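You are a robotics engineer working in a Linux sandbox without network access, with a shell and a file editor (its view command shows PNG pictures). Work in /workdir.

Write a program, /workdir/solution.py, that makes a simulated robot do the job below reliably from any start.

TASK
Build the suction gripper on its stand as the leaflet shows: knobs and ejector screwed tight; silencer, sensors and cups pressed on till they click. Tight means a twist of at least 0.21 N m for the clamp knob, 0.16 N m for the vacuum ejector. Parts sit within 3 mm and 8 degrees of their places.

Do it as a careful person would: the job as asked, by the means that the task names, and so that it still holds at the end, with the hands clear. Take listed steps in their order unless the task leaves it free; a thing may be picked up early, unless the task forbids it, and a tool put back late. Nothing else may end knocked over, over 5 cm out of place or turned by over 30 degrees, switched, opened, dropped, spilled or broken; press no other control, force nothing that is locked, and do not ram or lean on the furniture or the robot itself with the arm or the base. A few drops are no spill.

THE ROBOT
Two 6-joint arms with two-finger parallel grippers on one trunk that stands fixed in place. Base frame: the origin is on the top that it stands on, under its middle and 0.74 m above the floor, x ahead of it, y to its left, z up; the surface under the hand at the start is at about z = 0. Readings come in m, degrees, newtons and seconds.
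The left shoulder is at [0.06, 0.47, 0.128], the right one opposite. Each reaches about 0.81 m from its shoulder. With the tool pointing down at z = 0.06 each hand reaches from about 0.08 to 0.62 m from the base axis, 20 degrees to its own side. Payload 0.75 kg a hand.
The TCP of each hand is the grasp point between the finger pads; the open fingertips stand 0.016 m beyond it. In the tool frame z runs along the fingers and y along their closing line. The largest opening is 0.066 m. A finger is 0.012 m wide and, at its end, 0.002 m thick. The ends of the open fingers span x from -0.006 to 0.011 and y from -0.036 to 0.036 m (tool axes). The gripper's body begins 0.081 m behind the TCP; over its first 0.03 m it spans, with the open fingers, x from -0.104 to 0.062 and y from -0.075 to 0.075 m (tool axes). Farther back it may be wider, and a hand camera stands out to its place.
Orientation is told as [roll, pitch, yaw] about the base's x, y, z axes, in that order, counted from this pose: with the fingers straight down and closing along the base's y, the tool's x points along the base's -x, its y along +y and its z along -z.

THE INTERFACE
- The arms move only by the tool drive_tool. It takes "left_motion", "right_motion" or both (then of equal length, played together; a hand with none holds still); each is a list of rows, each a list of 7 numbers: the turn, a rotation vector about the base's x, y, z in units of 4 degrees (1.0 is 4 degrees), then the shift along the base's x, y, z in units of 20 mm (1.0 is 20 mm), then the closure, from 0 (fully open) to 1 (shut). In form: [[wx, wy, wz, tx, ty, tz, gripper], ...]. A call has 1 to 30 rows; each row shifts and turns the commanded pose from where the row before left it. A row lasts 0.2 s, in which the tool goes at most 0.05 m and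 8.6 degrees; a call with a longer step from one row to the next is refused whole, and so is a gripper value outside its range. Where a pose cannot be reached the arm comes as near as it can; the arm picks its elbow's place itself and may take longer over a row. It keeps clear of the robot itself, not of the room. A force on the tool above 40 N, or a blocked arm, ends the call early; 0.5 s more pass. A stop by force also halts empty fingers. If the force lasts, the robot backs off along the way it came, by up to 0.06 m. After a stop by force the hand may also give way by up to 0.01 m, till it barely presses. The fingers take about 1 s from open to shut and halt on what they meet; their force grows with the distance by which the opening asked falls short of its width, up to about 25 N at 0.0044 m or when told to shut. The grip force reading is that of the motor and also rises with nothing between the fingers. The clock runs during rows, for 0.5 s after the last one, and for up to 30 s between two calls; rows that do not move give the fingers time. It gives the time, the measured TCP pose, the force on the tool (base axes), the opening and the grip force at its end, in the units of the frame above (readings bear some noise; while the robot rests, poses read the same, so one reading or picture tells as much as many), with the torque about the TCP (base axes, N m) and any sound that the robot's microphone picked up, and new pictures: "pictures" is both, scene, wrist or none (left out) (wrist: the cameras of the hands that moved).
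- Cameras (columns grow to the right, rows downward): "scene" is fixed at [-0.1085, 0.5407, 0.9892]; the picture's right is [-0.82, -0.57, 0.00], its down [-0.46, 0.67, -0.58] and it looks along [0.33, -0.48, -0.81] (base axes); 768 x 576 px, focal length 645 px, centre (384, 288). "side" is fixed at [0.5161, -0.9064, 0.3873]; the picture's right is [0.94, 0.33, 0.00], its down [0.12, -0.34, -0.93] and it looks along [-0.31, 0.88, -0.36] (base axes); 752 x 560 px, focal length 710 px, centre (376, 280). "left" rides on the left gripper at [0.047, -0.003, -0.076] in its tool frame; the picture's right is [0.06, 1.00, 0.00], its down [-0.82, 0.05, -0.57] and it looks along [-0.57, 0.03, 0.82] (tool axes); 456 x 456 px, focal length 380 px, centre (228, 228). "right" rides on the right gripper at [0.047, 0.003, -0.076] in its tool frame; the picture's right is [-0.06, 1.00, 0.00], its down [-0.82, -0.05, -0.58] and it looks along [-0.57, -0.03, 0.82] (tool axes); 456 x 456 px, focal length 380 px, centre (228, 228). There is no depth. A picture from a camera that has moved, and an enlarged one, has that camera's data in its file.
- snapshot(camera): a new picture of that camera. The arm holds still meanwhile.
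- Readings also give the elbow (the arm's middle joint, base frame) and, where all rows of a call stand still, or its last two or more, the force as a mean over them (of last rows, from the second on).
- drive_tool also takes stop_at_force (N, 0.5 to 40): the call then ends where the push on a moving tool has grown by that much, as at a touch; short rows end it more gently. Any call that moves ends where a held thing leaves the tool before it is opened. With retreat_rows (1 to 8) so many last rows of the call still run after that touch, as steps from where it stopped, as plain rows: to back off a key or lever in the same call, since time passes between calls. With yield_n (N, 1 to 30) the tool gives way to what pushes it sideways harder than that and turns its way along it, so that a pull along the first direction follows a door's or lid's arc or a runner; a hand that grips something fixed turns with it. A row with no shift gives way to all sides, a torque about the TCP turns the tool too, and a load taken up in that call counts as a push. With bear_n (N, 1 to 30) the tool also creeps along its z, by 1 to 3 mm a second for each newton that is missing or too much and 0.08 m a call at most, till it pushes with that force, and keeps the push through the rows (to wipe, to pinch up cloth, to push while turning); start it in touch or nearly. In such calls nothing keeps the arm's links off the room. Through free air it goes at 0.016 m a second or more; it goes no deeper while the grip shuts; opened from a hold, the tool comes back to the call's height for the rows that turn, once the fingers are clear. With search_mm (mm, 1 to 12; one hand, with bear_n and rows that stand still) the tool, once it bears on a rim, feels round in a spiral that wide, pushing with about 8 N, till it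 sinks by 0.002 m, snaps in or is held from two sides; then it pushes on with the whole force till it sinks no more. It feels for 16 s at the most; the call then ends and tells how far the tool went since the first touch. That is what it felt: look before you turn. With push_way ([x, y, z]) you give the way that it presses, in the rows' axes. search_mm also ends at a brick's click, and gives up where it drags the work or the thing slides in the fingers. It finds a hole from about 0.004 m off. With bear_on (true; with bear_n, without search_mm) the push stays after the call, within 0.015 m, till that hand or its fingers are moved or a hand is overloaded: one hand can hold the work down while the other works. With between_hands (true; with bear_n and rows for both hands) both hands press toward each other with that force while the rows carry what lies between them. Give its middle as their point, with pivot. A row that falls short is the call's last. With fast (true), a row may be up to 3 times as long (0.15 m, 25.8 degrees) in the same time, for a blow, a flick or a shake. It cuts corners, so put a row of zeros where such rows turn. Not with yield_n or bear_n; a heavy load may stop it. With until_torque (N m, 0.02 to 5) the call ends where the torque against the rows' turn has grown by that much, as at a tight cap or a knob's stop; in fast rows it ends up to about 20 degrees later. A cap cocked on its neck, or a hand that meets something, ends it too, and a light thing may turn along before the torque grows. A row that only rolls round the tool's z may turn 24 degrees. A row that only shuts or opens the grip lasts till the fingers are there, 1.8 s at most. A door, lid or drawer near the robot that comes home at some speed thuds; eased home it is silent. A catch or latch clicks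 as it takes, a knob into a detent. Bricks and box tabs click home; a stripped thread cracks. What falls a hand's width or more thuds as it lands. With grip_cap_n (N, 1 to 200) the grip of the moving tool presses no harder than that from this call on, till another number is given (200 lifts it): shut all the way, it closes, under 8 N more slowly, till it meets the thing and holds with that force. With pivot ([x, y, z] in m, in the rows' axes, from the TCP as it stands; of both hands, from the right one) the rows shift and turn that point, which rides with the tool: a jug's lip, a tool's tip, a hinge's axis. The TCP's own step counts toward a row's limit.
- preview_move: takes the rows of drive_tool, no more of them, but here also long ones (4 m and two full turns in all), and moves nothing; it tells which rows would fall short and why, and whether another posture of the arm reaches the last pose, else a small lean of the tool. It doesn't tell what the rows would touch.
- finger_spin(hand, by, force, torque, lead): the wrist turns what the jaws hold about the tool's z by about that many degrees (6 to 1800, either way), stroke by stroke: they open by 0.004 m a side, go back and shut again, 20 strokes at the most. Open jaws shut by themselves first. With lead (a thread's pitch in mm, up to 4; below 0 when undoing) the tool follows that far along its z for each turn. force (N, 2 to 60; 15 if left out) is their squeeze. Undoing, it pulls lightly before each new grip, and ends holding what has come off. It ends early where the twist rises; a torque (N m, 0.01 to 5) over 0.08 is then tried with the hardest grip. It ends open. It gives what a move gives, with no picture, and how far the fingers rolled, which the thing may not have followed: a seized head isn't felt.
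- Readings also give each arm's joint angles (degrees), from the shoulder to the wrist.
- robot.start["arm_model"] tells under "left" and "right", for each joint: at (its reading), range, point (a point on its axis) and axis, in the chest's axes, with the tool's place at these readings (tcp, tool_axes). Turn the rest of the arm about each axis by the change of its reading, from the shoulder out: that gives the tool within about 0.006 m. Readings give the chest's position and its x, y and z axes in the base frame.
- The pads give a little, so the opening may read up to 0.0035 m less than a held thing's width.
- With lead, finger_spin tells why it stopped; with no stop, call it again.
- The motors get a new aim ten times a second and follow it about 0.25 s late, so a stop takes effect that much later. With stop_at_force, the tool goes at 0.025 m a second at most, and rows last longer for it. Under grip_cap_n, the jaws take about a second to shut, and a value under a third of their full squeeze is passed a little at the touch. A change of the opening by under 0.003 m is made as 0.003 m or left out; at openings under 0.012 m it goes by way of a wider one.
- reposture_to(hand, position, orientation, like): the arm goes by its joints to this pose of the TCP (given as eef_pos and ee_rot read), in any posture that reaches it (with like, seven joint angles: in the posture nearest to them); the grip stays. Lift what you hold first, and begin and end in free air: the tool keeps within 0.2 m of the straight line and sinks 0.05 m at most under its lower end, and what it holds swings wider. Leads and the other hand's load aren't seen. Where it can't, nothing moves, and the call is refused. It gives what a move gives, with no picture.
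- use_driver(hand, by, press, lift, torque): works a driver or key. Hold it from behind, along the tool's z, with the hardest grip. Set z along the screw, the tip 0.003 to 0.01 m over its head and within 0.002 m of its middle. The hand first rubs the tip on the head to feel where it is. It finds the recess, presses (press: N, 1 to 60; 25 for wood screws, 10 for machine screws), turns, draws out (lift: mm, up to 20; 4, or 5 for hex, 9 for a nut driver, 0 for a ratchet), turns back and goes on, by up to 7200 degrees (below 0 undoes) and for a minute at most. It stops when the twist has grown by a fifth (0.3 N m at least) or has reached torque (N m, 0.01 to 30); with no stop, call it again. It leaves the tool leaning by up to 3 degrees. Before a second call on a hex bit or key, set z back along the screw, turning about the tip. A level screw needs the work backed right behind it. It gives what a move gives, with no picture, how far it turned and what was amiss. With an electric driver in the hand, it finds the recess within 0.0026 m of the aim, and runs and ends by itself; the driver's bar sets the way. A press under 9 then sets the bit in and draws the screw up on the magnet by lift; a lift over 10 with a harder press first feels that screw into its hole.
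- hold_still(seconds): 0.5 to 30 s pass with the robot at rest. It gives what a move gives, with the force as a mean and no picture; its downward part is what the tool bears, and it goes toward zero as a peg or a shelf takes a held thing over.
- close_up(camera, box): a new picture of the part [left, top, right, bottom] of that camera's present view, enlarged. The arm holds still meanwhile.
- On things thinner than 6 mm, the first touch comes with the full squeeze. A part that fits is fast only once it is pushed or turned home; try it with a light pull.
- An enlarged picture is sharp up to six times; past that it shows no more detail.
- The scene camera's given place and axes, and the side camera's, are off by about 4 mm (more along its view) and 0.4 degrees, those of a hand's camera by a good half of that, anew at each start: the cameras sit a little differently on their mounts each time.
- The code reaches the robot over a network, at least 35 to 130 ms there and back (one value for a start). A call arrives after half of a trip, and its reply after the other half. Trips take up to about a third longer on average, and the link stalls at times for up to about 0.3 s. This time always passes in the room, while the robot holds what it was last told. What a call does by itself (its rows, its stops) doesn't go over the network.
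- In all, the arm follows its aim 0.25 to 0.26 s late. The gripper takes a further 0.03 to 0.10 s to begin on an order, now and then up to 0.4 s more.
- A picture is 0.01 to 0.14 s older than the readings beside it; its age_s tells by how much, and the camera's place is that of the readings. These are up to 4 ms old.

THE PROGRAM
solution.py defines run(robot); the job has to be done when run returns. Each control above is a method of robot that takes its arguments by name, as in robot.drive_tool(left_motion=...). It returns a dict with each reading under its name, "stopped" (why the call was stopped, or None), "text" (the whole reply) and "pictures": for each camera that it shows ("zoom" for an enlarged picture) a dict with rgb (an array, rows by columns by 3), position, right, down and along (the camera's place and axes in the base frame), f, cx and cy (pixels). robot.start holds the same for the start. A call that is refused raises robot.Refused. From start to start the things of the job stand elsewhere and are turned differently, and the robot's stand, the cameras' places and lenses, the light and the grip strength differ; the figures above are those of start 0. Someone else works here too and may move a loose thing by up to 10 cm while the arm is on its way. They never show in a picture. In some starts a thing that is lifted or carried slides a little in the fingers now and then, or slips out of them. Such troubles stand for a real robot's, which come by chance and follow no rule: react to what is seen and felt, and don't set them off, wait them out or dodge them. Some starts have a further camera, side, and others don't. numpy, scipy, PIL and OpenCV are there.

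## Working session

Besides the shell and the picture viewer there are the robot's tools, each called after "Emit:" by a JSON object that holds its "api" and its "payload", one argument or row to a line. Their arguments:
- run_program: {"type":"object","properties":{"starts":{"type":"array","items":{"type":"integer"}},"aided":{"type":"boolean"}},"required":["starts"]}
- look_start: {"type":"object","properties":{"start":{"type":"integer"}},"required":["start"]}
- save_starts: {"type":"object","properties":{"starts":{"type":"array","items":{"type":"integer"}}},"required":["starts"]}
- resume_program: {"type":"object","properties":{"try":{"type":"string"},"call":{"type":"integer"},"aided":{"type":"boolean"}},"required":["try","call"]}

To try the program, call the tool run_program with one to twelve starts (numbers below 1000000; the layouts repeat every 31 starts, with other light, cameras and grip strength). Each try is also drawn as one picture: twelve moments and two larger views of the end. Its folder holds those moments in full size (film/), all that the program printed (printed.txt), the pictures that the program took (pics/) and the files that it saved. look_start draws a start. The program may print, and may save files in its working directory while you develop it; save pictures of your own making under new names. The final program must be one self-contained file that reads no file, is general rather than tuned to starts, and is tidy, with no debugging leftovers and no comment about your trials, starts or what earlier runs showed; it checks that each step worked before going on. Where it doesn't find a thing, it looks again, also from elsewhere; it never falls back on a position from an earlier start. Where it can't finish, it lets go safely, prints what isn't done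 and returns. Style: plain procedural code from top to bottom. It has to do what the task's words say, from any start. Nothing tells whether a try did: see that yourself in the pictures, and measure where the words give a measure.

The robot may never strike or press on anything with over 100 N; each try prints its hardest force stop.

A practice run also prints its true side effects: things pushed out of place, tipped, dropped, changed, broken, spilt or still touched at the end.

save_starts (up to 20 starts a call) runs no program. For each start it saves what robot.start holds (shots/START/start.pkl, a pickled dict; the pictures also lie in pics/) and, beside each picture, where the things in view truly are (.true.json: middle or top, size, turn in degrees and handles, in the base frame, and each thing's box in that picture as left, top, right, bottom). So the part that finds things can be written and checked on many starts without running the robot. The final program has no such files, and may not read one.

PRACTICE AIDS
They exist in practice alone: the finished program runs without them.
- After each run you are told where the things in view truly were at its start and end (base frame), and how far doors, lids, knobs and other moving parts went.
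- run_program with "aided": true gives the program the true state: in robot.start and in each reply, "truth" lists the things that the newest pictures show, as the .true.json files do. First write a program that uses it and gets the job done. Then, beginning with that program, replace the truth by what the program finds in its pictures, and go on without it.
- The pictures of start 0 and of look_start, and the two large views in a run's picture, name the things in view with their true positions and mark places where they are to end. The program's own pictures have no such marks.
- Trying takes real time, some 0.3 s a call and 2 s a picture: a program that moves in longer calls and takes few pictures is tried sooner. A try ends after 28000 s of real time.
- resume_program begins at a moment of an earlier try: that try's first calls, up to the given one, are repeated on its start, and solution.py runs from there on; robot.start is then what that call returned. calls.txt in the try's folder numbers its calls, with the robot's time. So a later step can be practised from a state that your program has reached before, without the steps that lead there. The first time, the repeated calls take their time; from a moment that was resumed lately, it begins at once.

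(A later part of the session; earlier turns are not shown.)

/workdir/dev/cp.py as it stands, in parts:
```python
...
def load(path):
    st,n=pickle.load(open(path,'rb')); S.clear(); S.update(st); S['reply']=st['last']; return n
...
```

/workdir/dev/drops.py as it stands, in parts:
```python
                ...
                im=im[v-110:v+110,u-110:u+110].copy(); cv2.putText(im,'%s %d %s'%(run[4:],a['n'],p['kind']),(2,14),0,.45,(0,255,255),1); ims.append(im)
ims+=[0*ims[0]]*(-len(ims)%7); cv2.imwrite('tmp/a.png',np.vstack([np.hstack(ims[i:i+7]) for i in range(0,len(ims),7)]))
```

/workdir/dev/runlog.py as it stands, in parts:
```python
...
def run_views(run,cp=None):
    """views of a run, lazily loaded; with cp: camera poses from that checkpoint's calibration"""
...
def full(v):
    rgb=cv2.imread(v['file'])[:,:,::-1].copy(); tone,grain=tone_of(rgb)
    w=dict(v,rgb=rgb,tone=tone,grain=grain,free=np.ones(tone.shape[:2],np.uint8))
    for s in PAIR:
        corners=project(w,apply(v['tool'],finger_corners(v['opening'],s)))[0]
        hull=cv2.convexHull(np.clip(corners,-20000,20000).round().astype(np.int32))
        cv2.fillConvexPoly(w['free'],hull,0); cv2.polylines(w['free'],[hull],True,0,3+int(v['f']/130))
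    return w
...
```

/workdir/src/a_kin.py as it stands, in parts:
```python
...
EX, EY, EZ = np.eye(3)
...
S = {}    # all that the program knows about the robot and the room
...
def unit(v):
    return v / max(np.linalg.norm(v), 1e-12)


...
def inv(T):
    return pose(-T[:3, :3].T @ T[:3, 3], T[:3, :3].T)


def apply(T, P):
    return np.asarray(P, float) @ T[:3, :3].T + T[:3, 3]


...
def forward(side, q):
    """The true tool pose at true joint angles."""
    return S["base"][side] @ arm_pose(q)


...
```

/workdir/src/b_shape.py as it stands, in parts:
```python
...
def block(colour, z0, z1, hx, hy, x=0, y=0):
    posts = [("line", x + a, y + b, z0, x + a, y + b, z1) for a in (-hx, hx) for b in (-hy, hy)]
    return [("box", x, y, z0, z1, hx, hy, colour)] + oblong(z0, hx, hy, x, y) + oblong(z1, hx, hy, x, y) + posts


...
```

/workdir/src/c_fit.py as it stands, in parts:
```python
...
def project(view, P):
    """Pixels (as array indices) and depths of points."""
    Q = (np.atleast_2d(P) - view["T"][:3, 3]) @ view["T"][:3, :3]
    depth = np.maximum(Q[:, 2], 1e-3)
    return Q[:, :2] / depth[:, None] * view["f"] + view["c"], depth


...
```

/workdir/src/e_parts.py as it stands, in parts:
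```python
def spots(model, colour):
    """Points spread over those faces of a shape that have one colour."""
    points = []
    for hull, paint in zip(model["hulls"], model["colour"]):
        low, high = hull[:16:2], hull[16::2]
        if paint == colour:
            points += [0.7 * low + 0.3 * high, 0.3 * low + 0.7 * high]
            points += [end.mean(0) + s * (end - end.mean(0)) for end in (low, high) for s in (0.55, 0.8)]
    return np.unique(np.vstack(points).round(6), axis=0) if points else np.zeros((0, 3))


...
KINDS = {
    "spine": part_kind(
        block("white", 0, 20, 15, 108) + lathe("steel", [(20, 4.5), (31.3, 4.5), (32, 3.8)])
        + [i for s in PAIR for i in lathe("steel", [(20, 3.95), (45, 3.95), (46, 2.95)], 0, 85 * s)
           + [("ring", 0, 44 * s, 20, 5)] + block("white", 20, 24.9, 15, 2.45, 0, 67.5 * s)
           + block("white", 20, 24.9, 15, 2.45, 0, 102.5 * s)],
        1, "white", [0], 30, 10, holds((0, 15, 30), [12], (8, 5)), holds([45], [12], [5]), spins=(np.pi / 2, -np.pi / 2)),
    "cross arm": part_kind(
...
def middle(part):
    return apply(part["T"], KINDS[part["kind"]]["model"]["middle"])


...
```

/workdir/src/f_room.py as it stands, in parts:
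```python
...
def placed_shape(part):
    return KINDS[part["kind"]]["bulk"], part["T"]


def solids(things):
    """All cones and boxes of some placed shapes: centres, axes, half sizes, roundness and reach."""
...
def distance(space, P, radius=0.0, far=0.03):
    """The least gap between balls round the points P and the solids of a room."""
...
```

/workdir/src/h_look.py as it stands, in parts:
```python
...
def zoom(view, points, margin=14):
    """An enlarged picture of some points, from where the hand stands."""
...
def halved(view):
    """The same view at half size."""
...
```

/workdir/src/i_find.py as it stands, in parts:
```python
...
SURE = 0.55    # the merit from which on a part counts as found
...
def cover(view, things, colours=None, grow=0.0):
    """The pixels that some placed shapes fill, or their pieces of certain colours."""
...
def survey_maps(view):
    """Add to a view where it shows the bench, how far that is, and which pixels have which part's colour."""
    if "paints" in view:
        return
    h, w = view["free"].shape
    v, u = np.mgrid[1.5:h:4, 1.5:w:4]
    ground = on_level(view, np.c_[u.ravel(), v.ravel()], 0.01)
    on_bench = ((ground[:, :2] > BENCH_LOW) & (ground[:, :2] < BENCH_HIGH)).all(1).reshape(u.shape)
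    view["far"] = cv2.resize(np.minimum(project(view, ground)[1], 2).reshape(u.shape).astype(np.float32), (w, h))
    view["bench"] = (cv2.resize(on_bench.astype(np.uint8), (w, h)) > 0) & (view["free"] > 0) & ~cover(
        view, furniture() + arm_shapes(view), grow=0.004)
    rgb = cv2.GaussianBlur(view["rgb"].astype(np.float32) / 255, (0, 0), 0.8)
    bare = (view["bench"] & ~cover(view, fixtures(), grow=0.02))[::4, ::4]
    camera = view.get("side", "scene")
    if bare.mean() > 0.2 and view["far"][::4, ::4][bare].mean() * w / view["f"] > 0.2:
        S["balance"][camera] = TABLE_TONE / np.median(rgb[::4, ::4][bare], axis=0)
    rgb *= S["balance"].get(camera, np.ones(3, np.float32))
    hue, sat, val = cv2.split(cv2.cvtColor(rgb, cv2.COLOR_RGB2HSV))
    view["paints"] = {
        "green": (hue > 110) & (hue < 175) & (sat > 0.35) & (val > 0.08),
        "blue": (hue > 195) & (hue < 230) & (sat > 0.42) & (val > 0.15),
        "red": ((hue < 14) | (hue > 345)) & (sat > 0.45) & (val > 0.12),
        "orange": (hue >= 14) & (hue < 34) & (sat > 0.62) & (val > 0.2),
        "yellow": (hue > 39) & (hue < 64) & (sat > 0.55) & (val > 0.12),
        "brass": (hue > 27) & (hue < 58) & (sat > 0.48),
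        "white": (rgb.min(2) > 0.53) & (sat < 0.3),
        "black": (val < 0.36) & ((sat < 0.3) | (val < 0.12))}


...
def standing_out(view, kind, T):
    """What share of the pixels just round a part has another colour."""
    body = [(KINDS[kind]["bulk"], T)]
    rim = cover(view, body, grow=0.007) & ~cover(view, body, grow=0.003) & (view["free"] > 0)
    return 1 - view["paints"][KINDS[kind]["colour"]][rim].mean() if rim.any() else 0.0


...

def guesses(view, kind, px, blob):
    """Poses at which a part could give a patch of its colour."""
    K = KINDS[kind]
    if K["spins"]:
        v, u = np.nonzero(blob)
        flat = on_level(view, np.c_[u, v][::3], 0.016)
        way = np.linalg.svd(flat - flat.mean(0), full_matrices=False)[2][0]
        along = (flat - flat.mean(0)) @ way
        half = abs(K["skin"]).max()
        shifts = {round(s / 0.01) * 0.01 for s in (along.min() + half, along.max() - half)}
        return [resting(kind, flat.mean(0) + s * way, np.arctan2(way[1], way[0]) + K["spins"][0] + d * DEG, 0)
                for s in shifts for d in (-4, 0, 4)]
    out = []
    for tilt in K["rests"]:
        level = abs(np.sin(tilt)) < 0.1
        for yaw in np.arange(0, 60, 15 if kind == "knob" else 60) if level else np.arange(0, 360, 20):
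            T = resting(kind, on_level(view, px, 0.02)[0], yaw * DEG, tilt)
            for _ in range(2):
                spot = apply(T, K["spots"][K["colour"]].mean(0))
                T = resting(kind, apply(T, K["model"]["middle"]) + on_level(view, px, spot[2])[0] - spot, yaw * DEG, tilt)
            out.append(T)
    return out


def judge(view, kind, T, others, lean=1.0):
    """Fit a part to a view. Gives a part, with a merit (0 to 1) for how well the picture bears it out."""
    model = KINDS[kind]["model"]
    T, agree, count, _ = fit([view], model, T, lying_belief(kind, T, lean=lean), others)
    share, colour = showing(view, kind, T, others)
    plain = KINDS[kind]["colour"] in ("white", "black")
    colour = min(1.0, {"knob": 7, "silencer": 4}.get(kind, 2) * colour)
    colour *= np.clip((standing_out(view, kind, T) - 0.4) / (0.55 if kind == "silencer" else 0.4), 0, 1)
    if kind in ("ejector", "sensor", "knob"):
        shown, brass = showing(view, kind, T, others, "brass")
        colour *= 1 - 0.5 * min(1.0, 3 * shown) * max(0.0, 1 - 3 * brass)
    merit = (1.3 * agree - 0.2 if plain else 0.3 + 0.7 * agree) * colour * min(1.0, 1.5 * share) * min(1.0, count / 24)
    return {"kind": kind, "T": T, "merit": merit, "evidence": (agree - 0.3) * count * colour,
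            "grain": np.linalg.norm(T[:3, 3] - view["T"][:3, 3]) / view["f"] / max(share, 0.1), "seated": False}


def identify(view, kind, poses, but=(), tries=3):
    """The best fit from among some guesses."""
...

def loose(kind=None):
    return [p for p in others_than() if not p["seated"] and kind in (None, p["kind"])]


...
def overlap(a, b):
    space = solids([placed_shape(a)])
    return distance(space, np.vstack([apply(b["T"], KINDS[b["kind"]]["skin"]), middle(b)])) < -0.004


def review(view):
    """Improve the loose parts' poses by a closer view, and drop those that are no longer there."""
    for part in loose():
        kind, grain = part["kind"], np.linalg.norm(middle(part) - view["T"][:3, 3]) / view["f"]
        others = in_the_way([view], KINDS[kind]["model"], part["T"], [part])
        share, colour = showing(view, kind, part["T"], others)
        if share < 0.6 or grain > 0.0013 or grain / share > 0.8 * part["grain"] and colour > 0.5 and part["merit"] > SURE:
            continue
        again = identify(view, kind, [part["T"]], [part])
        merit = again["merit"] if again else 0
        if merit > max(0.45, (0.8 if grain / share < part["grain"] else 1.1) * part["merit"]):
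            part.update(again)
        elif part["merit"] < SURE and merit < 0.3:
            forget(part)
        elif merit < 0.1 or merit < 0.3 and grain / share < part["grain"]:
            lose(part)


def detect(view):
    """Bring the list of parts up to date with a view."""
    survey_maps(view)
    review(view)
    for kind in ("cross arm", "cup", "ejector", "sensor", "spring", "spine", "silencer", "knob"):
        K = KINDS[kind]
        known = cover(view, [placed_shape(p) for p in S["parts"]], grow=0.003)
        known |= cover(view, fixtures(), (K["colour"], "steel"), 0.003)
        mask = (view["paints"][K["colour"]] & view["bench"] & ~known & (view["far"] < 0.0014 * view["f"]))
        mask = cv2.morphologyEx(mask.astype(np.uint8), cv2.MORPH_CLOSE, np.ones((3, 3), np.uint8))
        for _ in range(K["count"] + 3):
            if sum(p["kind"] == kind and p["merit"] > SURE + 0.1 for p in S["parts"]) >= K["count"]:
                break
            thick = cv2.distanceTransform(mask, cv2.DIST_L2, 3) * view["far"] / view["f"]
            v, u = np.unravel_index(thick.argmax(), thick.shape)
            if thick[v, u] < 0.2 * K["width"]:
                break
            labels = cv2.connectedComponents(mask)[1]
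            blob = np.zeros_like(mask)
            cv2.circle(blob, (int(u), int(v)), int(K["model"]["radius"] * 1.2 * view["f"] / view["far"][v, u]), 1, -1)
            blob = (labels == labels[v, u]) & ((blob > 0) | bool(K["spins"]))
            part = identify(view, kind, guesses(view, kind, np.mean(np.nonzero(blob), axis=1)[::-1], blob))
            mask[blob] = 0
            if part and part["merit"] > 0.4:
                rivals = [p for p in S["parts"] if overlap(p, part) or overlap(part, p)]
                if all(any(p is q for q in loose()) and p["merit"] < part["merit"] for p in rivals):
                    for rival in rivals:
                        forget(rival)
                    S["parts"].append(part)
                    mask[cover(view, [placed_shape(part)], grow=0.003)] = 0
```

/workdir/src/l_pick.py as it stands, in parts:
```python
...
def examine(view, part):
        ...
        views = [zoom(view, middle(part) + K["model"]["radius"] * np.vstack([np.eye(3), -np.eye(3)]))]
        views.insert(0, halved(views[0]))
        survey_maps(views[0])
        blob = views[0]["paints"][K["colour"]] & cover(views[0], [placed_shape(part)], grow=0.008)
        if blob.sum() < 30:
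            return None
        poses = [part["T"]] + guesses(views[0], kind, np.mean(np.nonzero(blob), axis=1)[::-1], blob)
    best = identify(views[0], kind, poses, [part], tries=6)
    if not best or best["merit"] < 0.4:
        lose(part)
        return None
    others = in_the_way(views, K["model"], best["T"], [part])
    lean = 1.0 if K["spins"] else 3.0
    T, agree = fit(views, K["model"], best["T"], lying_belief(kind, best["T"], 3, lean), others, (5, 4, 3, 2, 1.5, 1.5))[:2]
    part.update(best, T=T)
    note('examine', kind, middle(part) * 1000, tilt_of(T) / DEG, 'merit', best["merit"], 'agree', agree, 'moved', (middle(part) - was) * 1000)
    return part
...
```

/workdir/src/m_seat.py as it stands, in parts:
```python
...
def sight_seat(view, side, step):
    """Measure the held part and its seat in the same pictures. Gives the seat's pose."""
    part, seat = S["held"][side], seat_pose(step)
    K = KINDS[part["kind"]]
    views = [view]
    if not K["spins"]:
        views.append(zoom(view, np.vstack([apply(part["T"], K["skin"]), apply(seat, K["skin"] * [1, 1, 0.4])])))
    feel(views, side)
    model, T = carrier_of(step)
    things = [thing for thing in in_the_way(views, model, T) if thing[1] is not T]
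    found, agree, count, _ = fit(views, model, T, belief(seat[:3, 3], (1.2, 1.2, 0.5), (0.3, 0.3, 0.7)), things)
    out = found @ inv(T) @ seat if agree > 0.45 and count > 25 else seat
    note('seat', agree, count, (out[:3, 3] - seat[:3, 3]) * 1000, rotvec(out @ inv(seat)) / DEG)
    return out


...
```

```bash
cd /workdir && python3 - <<'E'
def sub(path,a,b,n=1):
    s=open(path).read(); assert s.count(a)==n,(path,a,s.count(a)); open(path,'w').write(s.replace(a,b))
sub('src/i_find.py','''        "white": (rgb.min(2) > 0.53) & (sat < 0.3),
        "black": (val < 0.36) & ((sat < 0.3) | (val < 0.12))}''','''        "white": (val > 0.52) & (sat < 0.2) & (cool > 0.91) & (cool < 1.06),
        "silver": (rgb.min(2) > 0.53) & (sat < 0.2) & (cool > 1.0) & ((cool < 1.13) | (val > 0.75)),
        "black": (val < 0.36) & ((sat < 0.3) | (val < 0.12)) | (val < 0.46) & (sat < 0.12) & (cool > 0.98)}''')
sub('src/i_find.py','''    view["paints"] = {''','''    cool = rgb[..., 2] / (rgb[..., 0] + 1e-3)
    view["paints"] = {''')
sub('src/i_find.py','''in ("white", "black")
''','''in ("white", "silver", "black")
''')
sub('src/i_find.py','(K["colour"], "steel"), 0.003)','(K["colour"], "steel", "white"), 0.003)')
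sub('src/i_find.py','''{"knob": 7, "silencer": 4}.get(kind, 2) * colour)''','''(3.5 if plain else 2) * colour)''')
sub('src/e_parts.py','block("white", 0, 20, 15, 108)','block("silver", 0, 20, 15, 108)')
sub('src/e_parts.py','block("white", 20, 24.9','block("silver", 20, 24.9',2)
sub('src/e_parts.py','1, "white", [0], 30, 10','1, "silver", [0], 30, 10')
sub('src/i_find.py','for s in shifts for d in (-4, 0, 4)]','for s in shifts for d in (-10, -5, 0, 5, 10)]')
sub('src/i_find.py','''    space = solids([placed_shape(a)])
    return distance(space, np.vstack([apply(b["T"], KINDS[b["kind"]]["skin"]), middle(b)])) < -0.004
''','''    hulls = KINDS[b["kind"]]["bulk"]["hulls"]
    inside = (0.5 * (hulls + hulls.mean(1, keepdims=True))).reshape(-1, 3)
    return distance(solids([placed_shape(a)]), apply(b["T"], inside)) < -0.001
''')
s=open('src/i_find.py').read()
a=s.index('def guesses'); b=s.index('    if K["spins"]:\n        v, u')
s=s[:a]+'''def guesses(view, kind, blob):
    """Poses at which a part could give a patch of its colour."""
    K = KINDS[kind]
    v, u = np.nonzero(blob)
    px = u.mean(), v.mean()
'''+s[b:].replace('''        v, u = np.nonzero(blob)
        flat''','''        flat''',1)
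s=s.replace('guesses(view, kind, np.mean(np.nonzero(blob), axis=1)[::-1], blob)','guesses(view, kind, blob)')
s=s.replace('''def loose(kind=None):''','''def identify_anew(view, part, tries=3):
    """The best fit round a known part's place, whichever way it may lie."""
    kind = part["kind"]
    blob = view["paints"][KINDS[kind]["colour"]] & view["bench"] & cover(view, [placed_shape(part)], grow=0.009)
    return identify(view, kind, [part["T"]] + (guesses(view, kind, blob) if blob.sum() > 30 else []), [part], tries)


def loose(kind=None):''')
s=s.replace('''        merit = again["merit"] if again else 0
''','''        if not again or again["merit"] < 0.68:
            again = identify_anew(view, part)
        merit = again["merit"] if again else 0
''')
s=s.replace('colour > 0.5 and part["merit"] > SURE:','colour > 0.4 and part["merit"] > 0.68:')
open('src/i_find.py','w').write(s)
s=open('src/l_pick.py').read()
a=s.index('    if K["spins"]:\n        views, poses'); b=s.index('    if not best or best["merit"] < 0.4')
s=s[:a]+'''    views = [view]
    if not K["spins"]:
        views = [zoom(view, middle(part) + K["model"]["radius"] * np.vstack([np.eye(3), -np.eye(3)]))]
        views.insert(0, halved(views[0]))
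        survey_maps(views[0])
    best = identify_anew(views[0], part, tries=6)
'''+s[b:]
open('src/l_pick.py','w').write(s)
E
time (python3 dev/det4.py 0 007 008 012 & python3 dev/det4.py 1 007 008 012; wait) 2>&1 | sort; python3 tmp/t.py | cut -c1-220
```

```text
runs/007_start0 EXTRA silencer [ 404 -273    9] t89 m0.73 | low: []
runs/007_start15 EXTRA silencer [ 372 -335    9] t89 m0.80 | low: []
runs/007_start2  | low: []
runs/007_start24 EXTRA silencer [ 373 -226   23] t89 m0.72 | low: []
runs/007_start27 EXTRA silencer [159 112   8] t90 m0.75 | low: []
runs/007_start3 EXTRA silencer [ 501 -330    9] t89 m0.74 | low: []
runs/008_start0 EXTRA silencer [ 403 -274    9] t89 m0.78 | low: []
runs/008_start11 EXTRA silencer [449 -16   8] t89 m0.88 | low: []
runs/008_start4 EXTRA silencer [299 174  20] t90 m0.68 | low: []
runs/012_start1 EXTRA silencer [345  15  20] t90 m0.79 | low: []
runs/012_start2 EXTRA silencer [ 215 -223   23] t90 m0.86 | low: []
runs/012_start3 EXTRA silencer [ 501 -330    9] t90 m0.76 | low: []
runs/012_start4 EXTRA silencer [299 174  20] t89 m0.71 | low: []
spine     ok      n= 27 agree [0.75 0.82 0.86 0.89 0.91] colour [0.37 0.64 0.95 0.99 1.0] out [1.0 1.0 1.0 1.0 1.0] merit [0.53 0.84 0.9 0.95 0.99]
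spine     ghost   n=  8 agree [0.37 0.41 0.44 0.6 0.64] colour [0.32 0.35 0.41 0.74 0.95] out [0.94 0.96 0.99 1.0 1.0] merit [0.16 0.24 0.26 0.32 0.34]
cross arm ok      n= 52 agree [0.48 0.82 0.86 0.89 0.92] colour [0.71 0.83 0.92 1.0 1.0] out [0.94 1.0 1.0 1.0 1.0] merit [0.53 0.86 0.9 0.92 0.94]
cross arm ghost   n=  6 agree [0.15 0.32 0.42 0.45 0.48] colour [0.4 0.44 0.55 0.65 0.79] out [0.76 0.83 0.89 0.93 0.97] merit [0.32 0.4 0.46 0.57 0.63]
knob      ok      n= 51 agree [0.75 0.78 0.8 0.81 0.84] colour [0.96 1.0 1.0 1.0 1.0] out [0.66 0.85 0.93 0.98 1.0] merit [0.42 0.78 0.82 0.85 0.88]
knob      badtilt n= 11 agree [0.42 0.49 0.52 0.64 0.7] colour [0.75 0.83 0.88 1.0 1.0] out [0.5 0.6 0.86 0.88 0.97] merit [0.1 0.14 0.47 0.55 0.69]
knob      ghost   n= 22 agree [0.35 0.38 0.4 0.47 0.53] colour [0.27 0.45 0.61 0.79 1.0] out [0.63 0.8 0.83 0.88 0.96] merit [0.16 0.18 0.22 0.26 0.3]
ejector   ok      n= 37 agree [0.66 0.7 0.78 0.84 0.88] colour [0.84 0.9 0.94 1.0 1.0] out [1.0 1.0 1.0 1.0 1.0] merit [0.39 0.45 0.76 0.81 0.87]
silencer  ok      n= 63 agree [0.52 0.65 0.72 0.77 0.86] colour [0.15 0.33 0.41 0.62 0.94] out [0.97 1.0 1.0 1.0 1.0] merit [0.1 0.61 0.7 0.78 0.92]
sensor    ok      n= 63 agree [0.51 0.6 0.66 0.75 0.86] colour [0.35 0.64 0.88 0.99 1.0] out [1.0 1.0 1.0 1.0 1.0] merit [0.39 0.63 0.74 0.81 0.89]
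sensor    ghost   n=  1 agree [0.62 0.62 0.62 0.62 0.62] colour [0.38 0.38 0.38 0.38 0.38] out [1.0 1.0 1.0 1.0 1.0] merit [0.53 0.53 0.53 0.53 0.53]
spring    ok      n= 88 agree [0.69 0.89 0.91 0.94 0.97] colour [0.5 0.84 0.95 1.0 1.0] out [1.0 1.0 1.0 1.0 1.0] merit [0.28 0.84 0.93 0.95 0.97]
spring    badtilt n=  4 agree [0.42 0.56 0.66 0.7 0.73] colour [0.48 0.67 0.75 0.77 0.81] out [1.0 1.0 1.0 1.0 1.0] merit [0.13 0.14 0.36 0.63 0.78]
cup       ok      n= 80 agree [0.75 0.83 0.88 0.92 0.99] colour [1.0 1.0 1.0 1.0 1.0] out [1.0 1.0 1.0 1.0 1.0] merit [0.8 0.87 0.91 0.95 0.99]
cup       badtilt n=  2 agree [0.63 0.64 0.66 0.68 0.69] colour [1.0 1.0 1.0 1.0 1.0] out [1.0 1.0 1.0 1.0 1.0] merit [0.25 0.27 0.28 0.3 0.31]
cup       ghost   n=  6 agree [0.17 0.2 0.28 0.34 0.5] colour [0.48 0.79 0.82 0.9 0.98] out [0.6 0.79 0.89 0.99 1.0] merit [0.2 0.32 0.35 0.46 0.53]

007_start27 5 knob True False [374. 214.  12.] t54 ag 0.49 n 109 sh 1.00 col 0.83 out 0.48 br 0.00/0.00 m 0.08 mmpx 0.92
007_start27 5 knob True False [372. 210.  15.] t89 ag 0.49 n 97 sh 1.00 col 0.75 out 0.53 br 0.00/0.00 m 0.14 mmpx 0.90
007_start27 5 knob True False [372. 210.  15.] t90 ag 0.49 n 97 sh 1.00 col 0.75 out 0.53 br 0.00/0.00 m 0.14 mmpx 0.90
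007_start27 6 knob True True [375. 215.  10.] t0 ag 0.70 n 113 sh 1.00 col 1.00 out 0.46 br 1.00/1.00 m 0.11 mmpx 0.92
012_start2 4 knob True True [356. 174.  10.] t0 ag 0.80 n 110 sh 1.00 col 1.00 out 0.76 br 1.00/0.00 m 0.38 mmpx 1.06
012_start2 22 knob False False [ 291. -123.   15.] t89 ag 0.47 n 90 sh 0.75 col 0.61 out 0.85 br 1.00/0.38 m 0.40 mmpx 1.01
012_start2 34 knob True False [356. 172.  12.] t53 ag 0.35 n 114 sh 1.00 col 1.00 out 0.86 br 1.00/0.00 m 0.12 mmpx 0.99
007_start15 15 silencer True True [ 374. -335.    9.] t89 ag 0.63 n 26 sh 0.92 col 0.15 out 1.00 br 0.00/0.00 m 0.31 mmpx 1.04
007_start15 15 silencer True True [ 374. -335.    9.] t90 ag 0.60 n 26 sh 0.92 col 0.15 out 1.00 br 0.00/0.00 m 0.31 mmpx 1.04
007_start24 12 silencer True True [ 372. -227.   23.] t90 ag 0.77 n 21 sh 0.81 col 0.03 out 1.00 br 0.00/0.00 m 0.08 mmpx 1.06
012_start1 7 silencer True True [340.  16.  21.] t89 ag 0.37 n 50 sh 1.00 col 0.17 out 1.00 br 0.00/0.00 m 0.17 mmpx 0.58
012_start1 7 silencer True True [344.  16.  21.] t89 ag 0.43 n 52 sh 0.94 col 0.30 out 1.00 br 0.00/0.00 m 0.36 mmpx 0.59
real	0m28.086s
user	0m54.850s
sys	0m0.784s
```

```bash
cd /workdir && cat > tmp/t2.py <<'E'
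import sys; sys.path.insert(0,'dev')
from det3 import *
ims=[]
for run,c in (('007_start2',(215,-223,23)),('007_start15',(374,-335,9)),('007_start24',(372,-227,23))):
    run='runs/'+run; cp=min(glob.glob(run+'/cp_*'),key=lambda f:int(f.split('cp_')[1][:-4])); st,last=pickle.load(open(cp,'rb')); S.clear(); S.update(st); k=0
    for v in run_views(run):
        if v['f']>500: continue
        v['tool']=forward(v['side'],v['q']+S['offsets'][v['side']]); v['T']=v['tool']@S['mount'][v['side']]; u=project(v,np.array(c)/1000)[0][0].astype(int)
        if (u>22).all() and (u<434).all() and k<4:
            w=full(v); survey_maps(w); k+=1
            a=w['rgb'][u[1]-22:u[1]+22,u[0]-22:u[0]+22,::-1]; m=(w['paints']['white']*1+w['bench']*.3)[u[1]-22:u[1]+22,u[0]-22:u[0]+22]
            im=np.vstack([cv2.resize(a,(150,150),interpolation=0),cv2.resize(np.dstack([(m*190).astype(np.uint8)]*3),(150,150),interpolation=0)]); cv2.putText(im,'%s %d'%(run[-2:],v['n']),(2,14),0,.45,(0,255,255),1); ims.append(im)
cv2.imwrite('tmp/a.png',np.hstack(ims))
E
python3 tmp/t2.py
```

```text
(no output)
```

View /workdir/tmp/a.png

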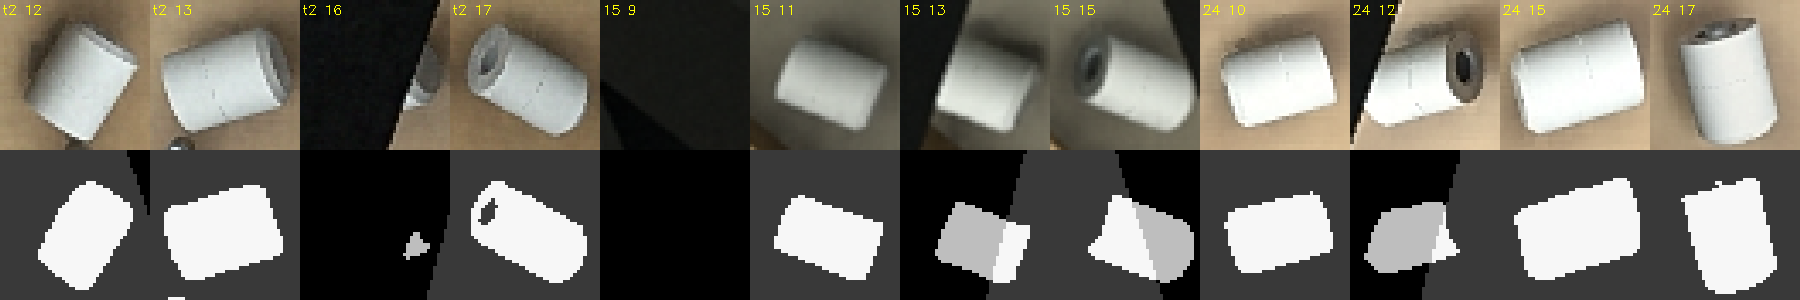

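```bash
cd /workdir && python3 - <<'E'
def sub(path,a,b,n=1):
    s=open(path).read(); assert s.count(a)==n,(path,a,s.count(a)); open(path,'w').write(s.replace(a,b))
sub('src/e_parts.py','''            points += [0.7 * low + 0.3 * high, 0.3 * low + 0.7 * high]
            points += [end.mean(0) + s * (end - end.mean(0)) for end in (low, high) for s in (0.55, 0.8)]
''','''            rings = 1 + int(min(high[0, 2] - low[0, 2], 0.025) / 0.005)
            points += [low + (k + 0.5) / rings * (high - low) for k in range(rings)]
            points += [end.mean(0) + s * (end - end.mean(0))[k::2] for end in (low, high) for k, s in enumerate((0.6, 0.85))]
''')
sub('src/i_find.py','''np.clip((standing_out(view, kind, T) - 0.4) / (0.55 if kind == "silencer" else 0.4), 0, 1)''','''np.clip((standing_out(view, kind, T) - 0.3) / (0.3 if kind == "knob" else 0.6), 0, 1)''')
E
(python3 dev/det4.py 0 007 008 012 & python3 dev/det4.py 1 007 008 012; wait) 2>&1 | sort; python3 tmp/t.py | cut -c1-220 | tail -22; python3 - <<'E'
import pickle,numpy as np
R=[r for i in (0,1) for r in pickle.load(open('/workdir/tmp/feat%d.pkl'%i,'rb'))]
for run in sorted({r['run'] for r in R}):
    print(run[5:],[(r['n'],int(np.degrees(np.arctan2(r['T'][1,2],r['T'][0,2]))),round(float(r['merit']),2)) for r in R if r['run']==run and r['kind']=='silencer' and r['merit']>.3])
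E
```

```text
runs/007_start0 EXTRA silencer [ 404 -273    9] t89 m0.72 | low: []
runs/007_start15 EXTRA silencer [ 372 -335    9] t89 m0.81 | low: []
runs/007_start2 EXTRA silencer [ 214 -223   23] t90 m0.76 | low: []
runs/007_start24 EXTRA silencer [ 373 -227   22] t90 m0.79 | low: []
runs/007_start27 EXTRA silencer [159 112   8] t90 m0.75 | low: []
runs/007_start3 EXTRA silencer [ 501 -330    9] t90 m0.75 | low: []
runs/008_start0 EXTRA silencer [ 403 -274    9] t89 m0.78 | low: []
runs/008_start11 EXTRA silencer [449 -16   9] t89 m0.96 | low: []
runs/008_start4 EXTRA silencer [299 174  21] t90 m0.68 | low: []
runs/012_start1 EXTRA silencer [344  17  21] t90 m0.78 | low: []
runs/012_start2 EXTRA silencer [ 216 -222   23] t90 m0.70 | low: []
runs/012_start3 EXTRA silencer [ 501 -330    9] t90 m0.76 | low: []
runs/012_start4 EXTRA silencer [299 175  21] t89 m0.75 | low: []
spine     ok      n= 29 agree [0.79 0.82 0.86 0.9 0.92] colour [0.36 0.47 0.77 0.98 1.0] out [1.0 1.0 1.0 1.0 1.0] merit [0.54 0.81 0.87 0.95 0.99]
spine     ghost   n=  8 agree [0.38 0.44 0.51 0.6 0.64] colour [0.3 0.31 0.41 0.81 0.86] out [0.94 0.96 0.99 1.0 1.0] merit [0.21 0.24 0.3 0.34 0.35]
cross arm ok      n= 51 agree [0.58 0.82 0.86 0.89 0.92] colour [0.63 0.79 0.87 1.0 1.0] out [0.94 1.0 1.0 1.0 1.0] merit [0.54 0.87 0.9 0.92 0.94]
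cross arm ghost   n=  5 agree [0.32 0.41 0.43 0.45 0.48] colour [0.38 0.46 0.5 0.5 0.73] out [0.76 0.83 0.84 0.93 0.97] merit [0.35 0.35 0.37 0.6 0.63]
knob      ok      n= 47 agree [0.76 0.78 0.8 0.81 0.83] colour [0.95 1.0 1.0 1.0 1.0] out [0.76 0.85 0.93 0.99 1.0] merit [0.78 0.81 0.83 0.85 0.88]
knob      badtilt n=  6 agree [0.44 0.52 0.57 0.67 0.7] colour [0.68 0.77 0.9 1.0 1.0] out [0.69 0.76 0.88 0.91 0.98] merit [0.37 0.47 0.55 0.67 0.71]
knob      ghost   n= 12 agree [0.37 0.38 0.4 0.44 0.55] colour [0.25 0.54 0.71 0.82 0.97] out [0.53 0.8 0.83 0.88 0.98] merit [0.15 0.16 0.17 0.25 0.29]
ejector   ok      n= 35 agree [0.67 0.71 0.77 0.85 0.88] colour [0.9 0.95 0.97 1.0 1.0] out [1.0 1.0 1.0 1.0 1.0] merit [0.41 0.46 0.77 0.8 0.87]
silencer  ok      n= 31 agree [0.56 0.63 0.71 0.74 0.76] colour [0.4 0.55 0.81 0.91 1.0] out [0.97 1.0 1.0 1.0 1.0] merit [0.39 0.63 0.7 0.75 0.8]
silencer  ghost   n=  2 agree [0.4 0.41 0.43 0.44 0.45] colour [0.75 0.8 0.87 0.93 0.99] out [0.63 0.63 0.63 0.64 0.64] merit [0.16 0.17 0.17 0.18 0.19]
sensor    ok      n= 42 agree [0.53 0.61 0.72 0.8 0.86] colour [0.43 0.73 0.85 1.0 1.0] out [1.0 1.0 1.0 1.0 1.0] merit [0.37 0.68 0.75 0.83 0.9]
spring    ok      n= 77 agree [0.76 0.89 0.91 0.94 0.97] colour [0.88 0.94 0.97 1.0 1.0] out [1.0 1.0 1.0 1.0 1.0] merit [0.5 0.91 0.93 0.95 0.98]
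spring    badtilt n=  4 agree [0.42 0.56 0.66 0.7 0.73] colour [0.64 0.69 0.77 0.85 0.88] out [1.0 1.0 1.0 1.0 1.0] merit [0.11 0.12 0.35 0.63 0.78]
spring    ghost   n=  1 agree [0.47 0.47 0.47 0.47 0.47] colour [0.31 0.31 0.31 0.31 0.31] out [1.0 1.0 1.0 1.0 1.0] merit [0.21 0.21 0.21 0.21 0.21]
cup       ok      n= 79 agree [0.76 0.84 0.89 0.92 0.99] colour [1.0 1.0 1.0 1.0 1.0] out [1.0 1.0 1.0 1.0 1.0] merit [0.82 0.87 0.91 0.95 0.99]
cup       badtilt n=  2 agree [0.36 0.42 0.49 0.56 0.61] colour [0.59 0.68 0.79 0.89 0.98] out [1.0 1.0 1.0 1.0 1.0] merit [0.3 0.31 0.32 0.33 0.33]
cup       ghost   n=  7 agree [0.17 0.23 0.32 0.46 0.63] colour [0.44 0.79 0.89 1.0 1.0] out [0.62 0.8 0.96 1.0 1.0] merit [0.21 0.3 0.34 0.4 0.51]

007_start27 24 knob True False [376. 218.  12.] t54 ag 0.41 n 113 sh 1.00 col 1.00 out 0.73 br 0.00/0.00 m 0.34 mmpx 0.81
008_start4 25 silencer True True [294. 184.  21.] t89 ag 0.42 n 32 sh 0.65 col 0.27 out 0.90 br 0.00/0.00 m 0.32 mmpx 0.59
007_start0 [(12, 13, 0.72)]
007_start15 [(11, 16, 0.67), (15, 20, 0.62), (15, 20, 0.62), (19, 20, 0.67), (19, -159, 0.81)]
007_start2 [(12, -120, 0.76)]
007_start24 [(10, -128, 0.63), (15, -127, 0.59), (15, -127, 0.59), (17, -128, 0.6), (17, 60, 0.66), (22, 59, 0.79)]
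007_start27 [(4, 55, 0.47), (8, 54, 0.75), (37, 54, 0.64), (37, 54, 0.64)]
007_start3 [(10, -38, 0.75)]
008_start0 [(12, 13, 0.78)]
008_start11 [(4, 13, 0.96)]
008_start4 [(4, 117, 0.73), (23, 116, 0.75), (25, 116, 0.32), (25, 116, 0.68)]
012_start1 [(4, 146, 0.71), (6, 144, 0.78)]
012_start2 [(12, 59, 0.7)]
012_start3 [(10, -38, 0.76)]
012_start4 [(4, 117, 0.75), (25, 116, 0.75)]
```

```bash
cd /workdir && cat > tmp/t2.py <<'E'
import sys; sys.path.insert(0,'dev')
from det3 import *
R=[r for i in (0,1) for r in pickle.load(open('tmp/feat%d.pkl'%i,'rb'))]
CIRCLE=np.c_[np.cos(np.arange(12)*np.pi/6),np.sin(np.arange(12)*np.pi/6),np.zeros(12)]
ims=[]
for run in sorted({r['run'] for r in R}):
    cp=min(glob.glob(run+'/cp_*'),key=lambda f:int(f.split('cp_')[1][:-4])); st,last=pickle.load(open(cp,'rb')); S.clear(); S.update(st); S['parts']=[]
    T0=max((r for r in R if r['run']==run and r['kind']=='silencer'),key=lambda r:r['merit'])['T']; out=[]
    for v in run_views(run):
        if v['f']>500 or v['n']>last: continue
        v['tool']=forward(v['side'],v['q']+S['offsets'][v['side']]); v['T']=v['tool']@S['mount'][v['side']]; u,d=project(v,T0[:3,3])
        if not((u>22).all() and (u<434).all()) or d[0]>.45: continue
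        w=full(v); survey_maps(w); p=identify(w,'silencer',[T0])
        if not p or p['merit']<.45: continue
        T=p['T']; eye=apply(inv(T),w['T'][:3,3]); z=0 if eye[2]<0 else .024; facing=abs(unit(eye-z*EZ)[2])
        if facing<.25: continue
        g=lambda r:cv2.remap(w['tone'][...,0].copy(),*project(w,apply(T,CIRCLE*r+z*EZ))[0].astype(np.float32).T.reshape(2,1,-1),cv2.INTER_LINEAR)[0]
        out.append('%s f%.2f %.2f'%('H' if z==0 else 'C',facing,np.percentile(g(.002),25)/np.median(g(.0062))))
    print(run[5:],' | '.join(out))
E
python3 tmp/t2.py
```

```text
007_start0 H f0.48 0.83 | C f0.39 1.01
007_start15 H f0.46 0.46 | C f0.45 0.97
007_start2 H f0.45 0.71 | C f0.44 1.00 | H f0.84 0.52
007_start24 C f0.40 0.96 | C f0.57 0.97 | C f0.71 0.99
007_start27 C f0.28 0.92 | C f0.32 0.97 | C f0.27 0.96 | H f0.38 0.88
007_start3 C f0.34 1.00
008_start0 
008_start11 H f0.60 0.52 | H f0.61 0.38 | H f0.79 0.31 | H f0.81 0.39 | H f0.34 0.87 | H f0.56 0.60 | H f0.33 0.74 | H f0.30 0.79 | H f0.46 0.35
008_start4 H f0.45 0.46 | H f0.50 0.26 | H f0.50 0.33 | H f0.62 0.30 | C f0.59 0.53 | C f0.31 0.97
012_start1 C f0.29 0.94 | H f0.37 0.38 | H f0.34 0.48 | H f0.54 0.24 | C f0.27 0.79 | C f0.46 0.94 | C f0.68 0.87 | C f0.32 0.90
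012_start2 C f0.45 1.09 | H f0.45 0.92 | C f0.86 0.49
012_start3 C f0.39 0.77 | H f0.31 0.89
012_start4 H f0.46 0.17 | H f0.50 0.22 | H f0.50 0.21 | H f0.62 0.16 | C f0.59 0.58 | C f0.32 0.89
```

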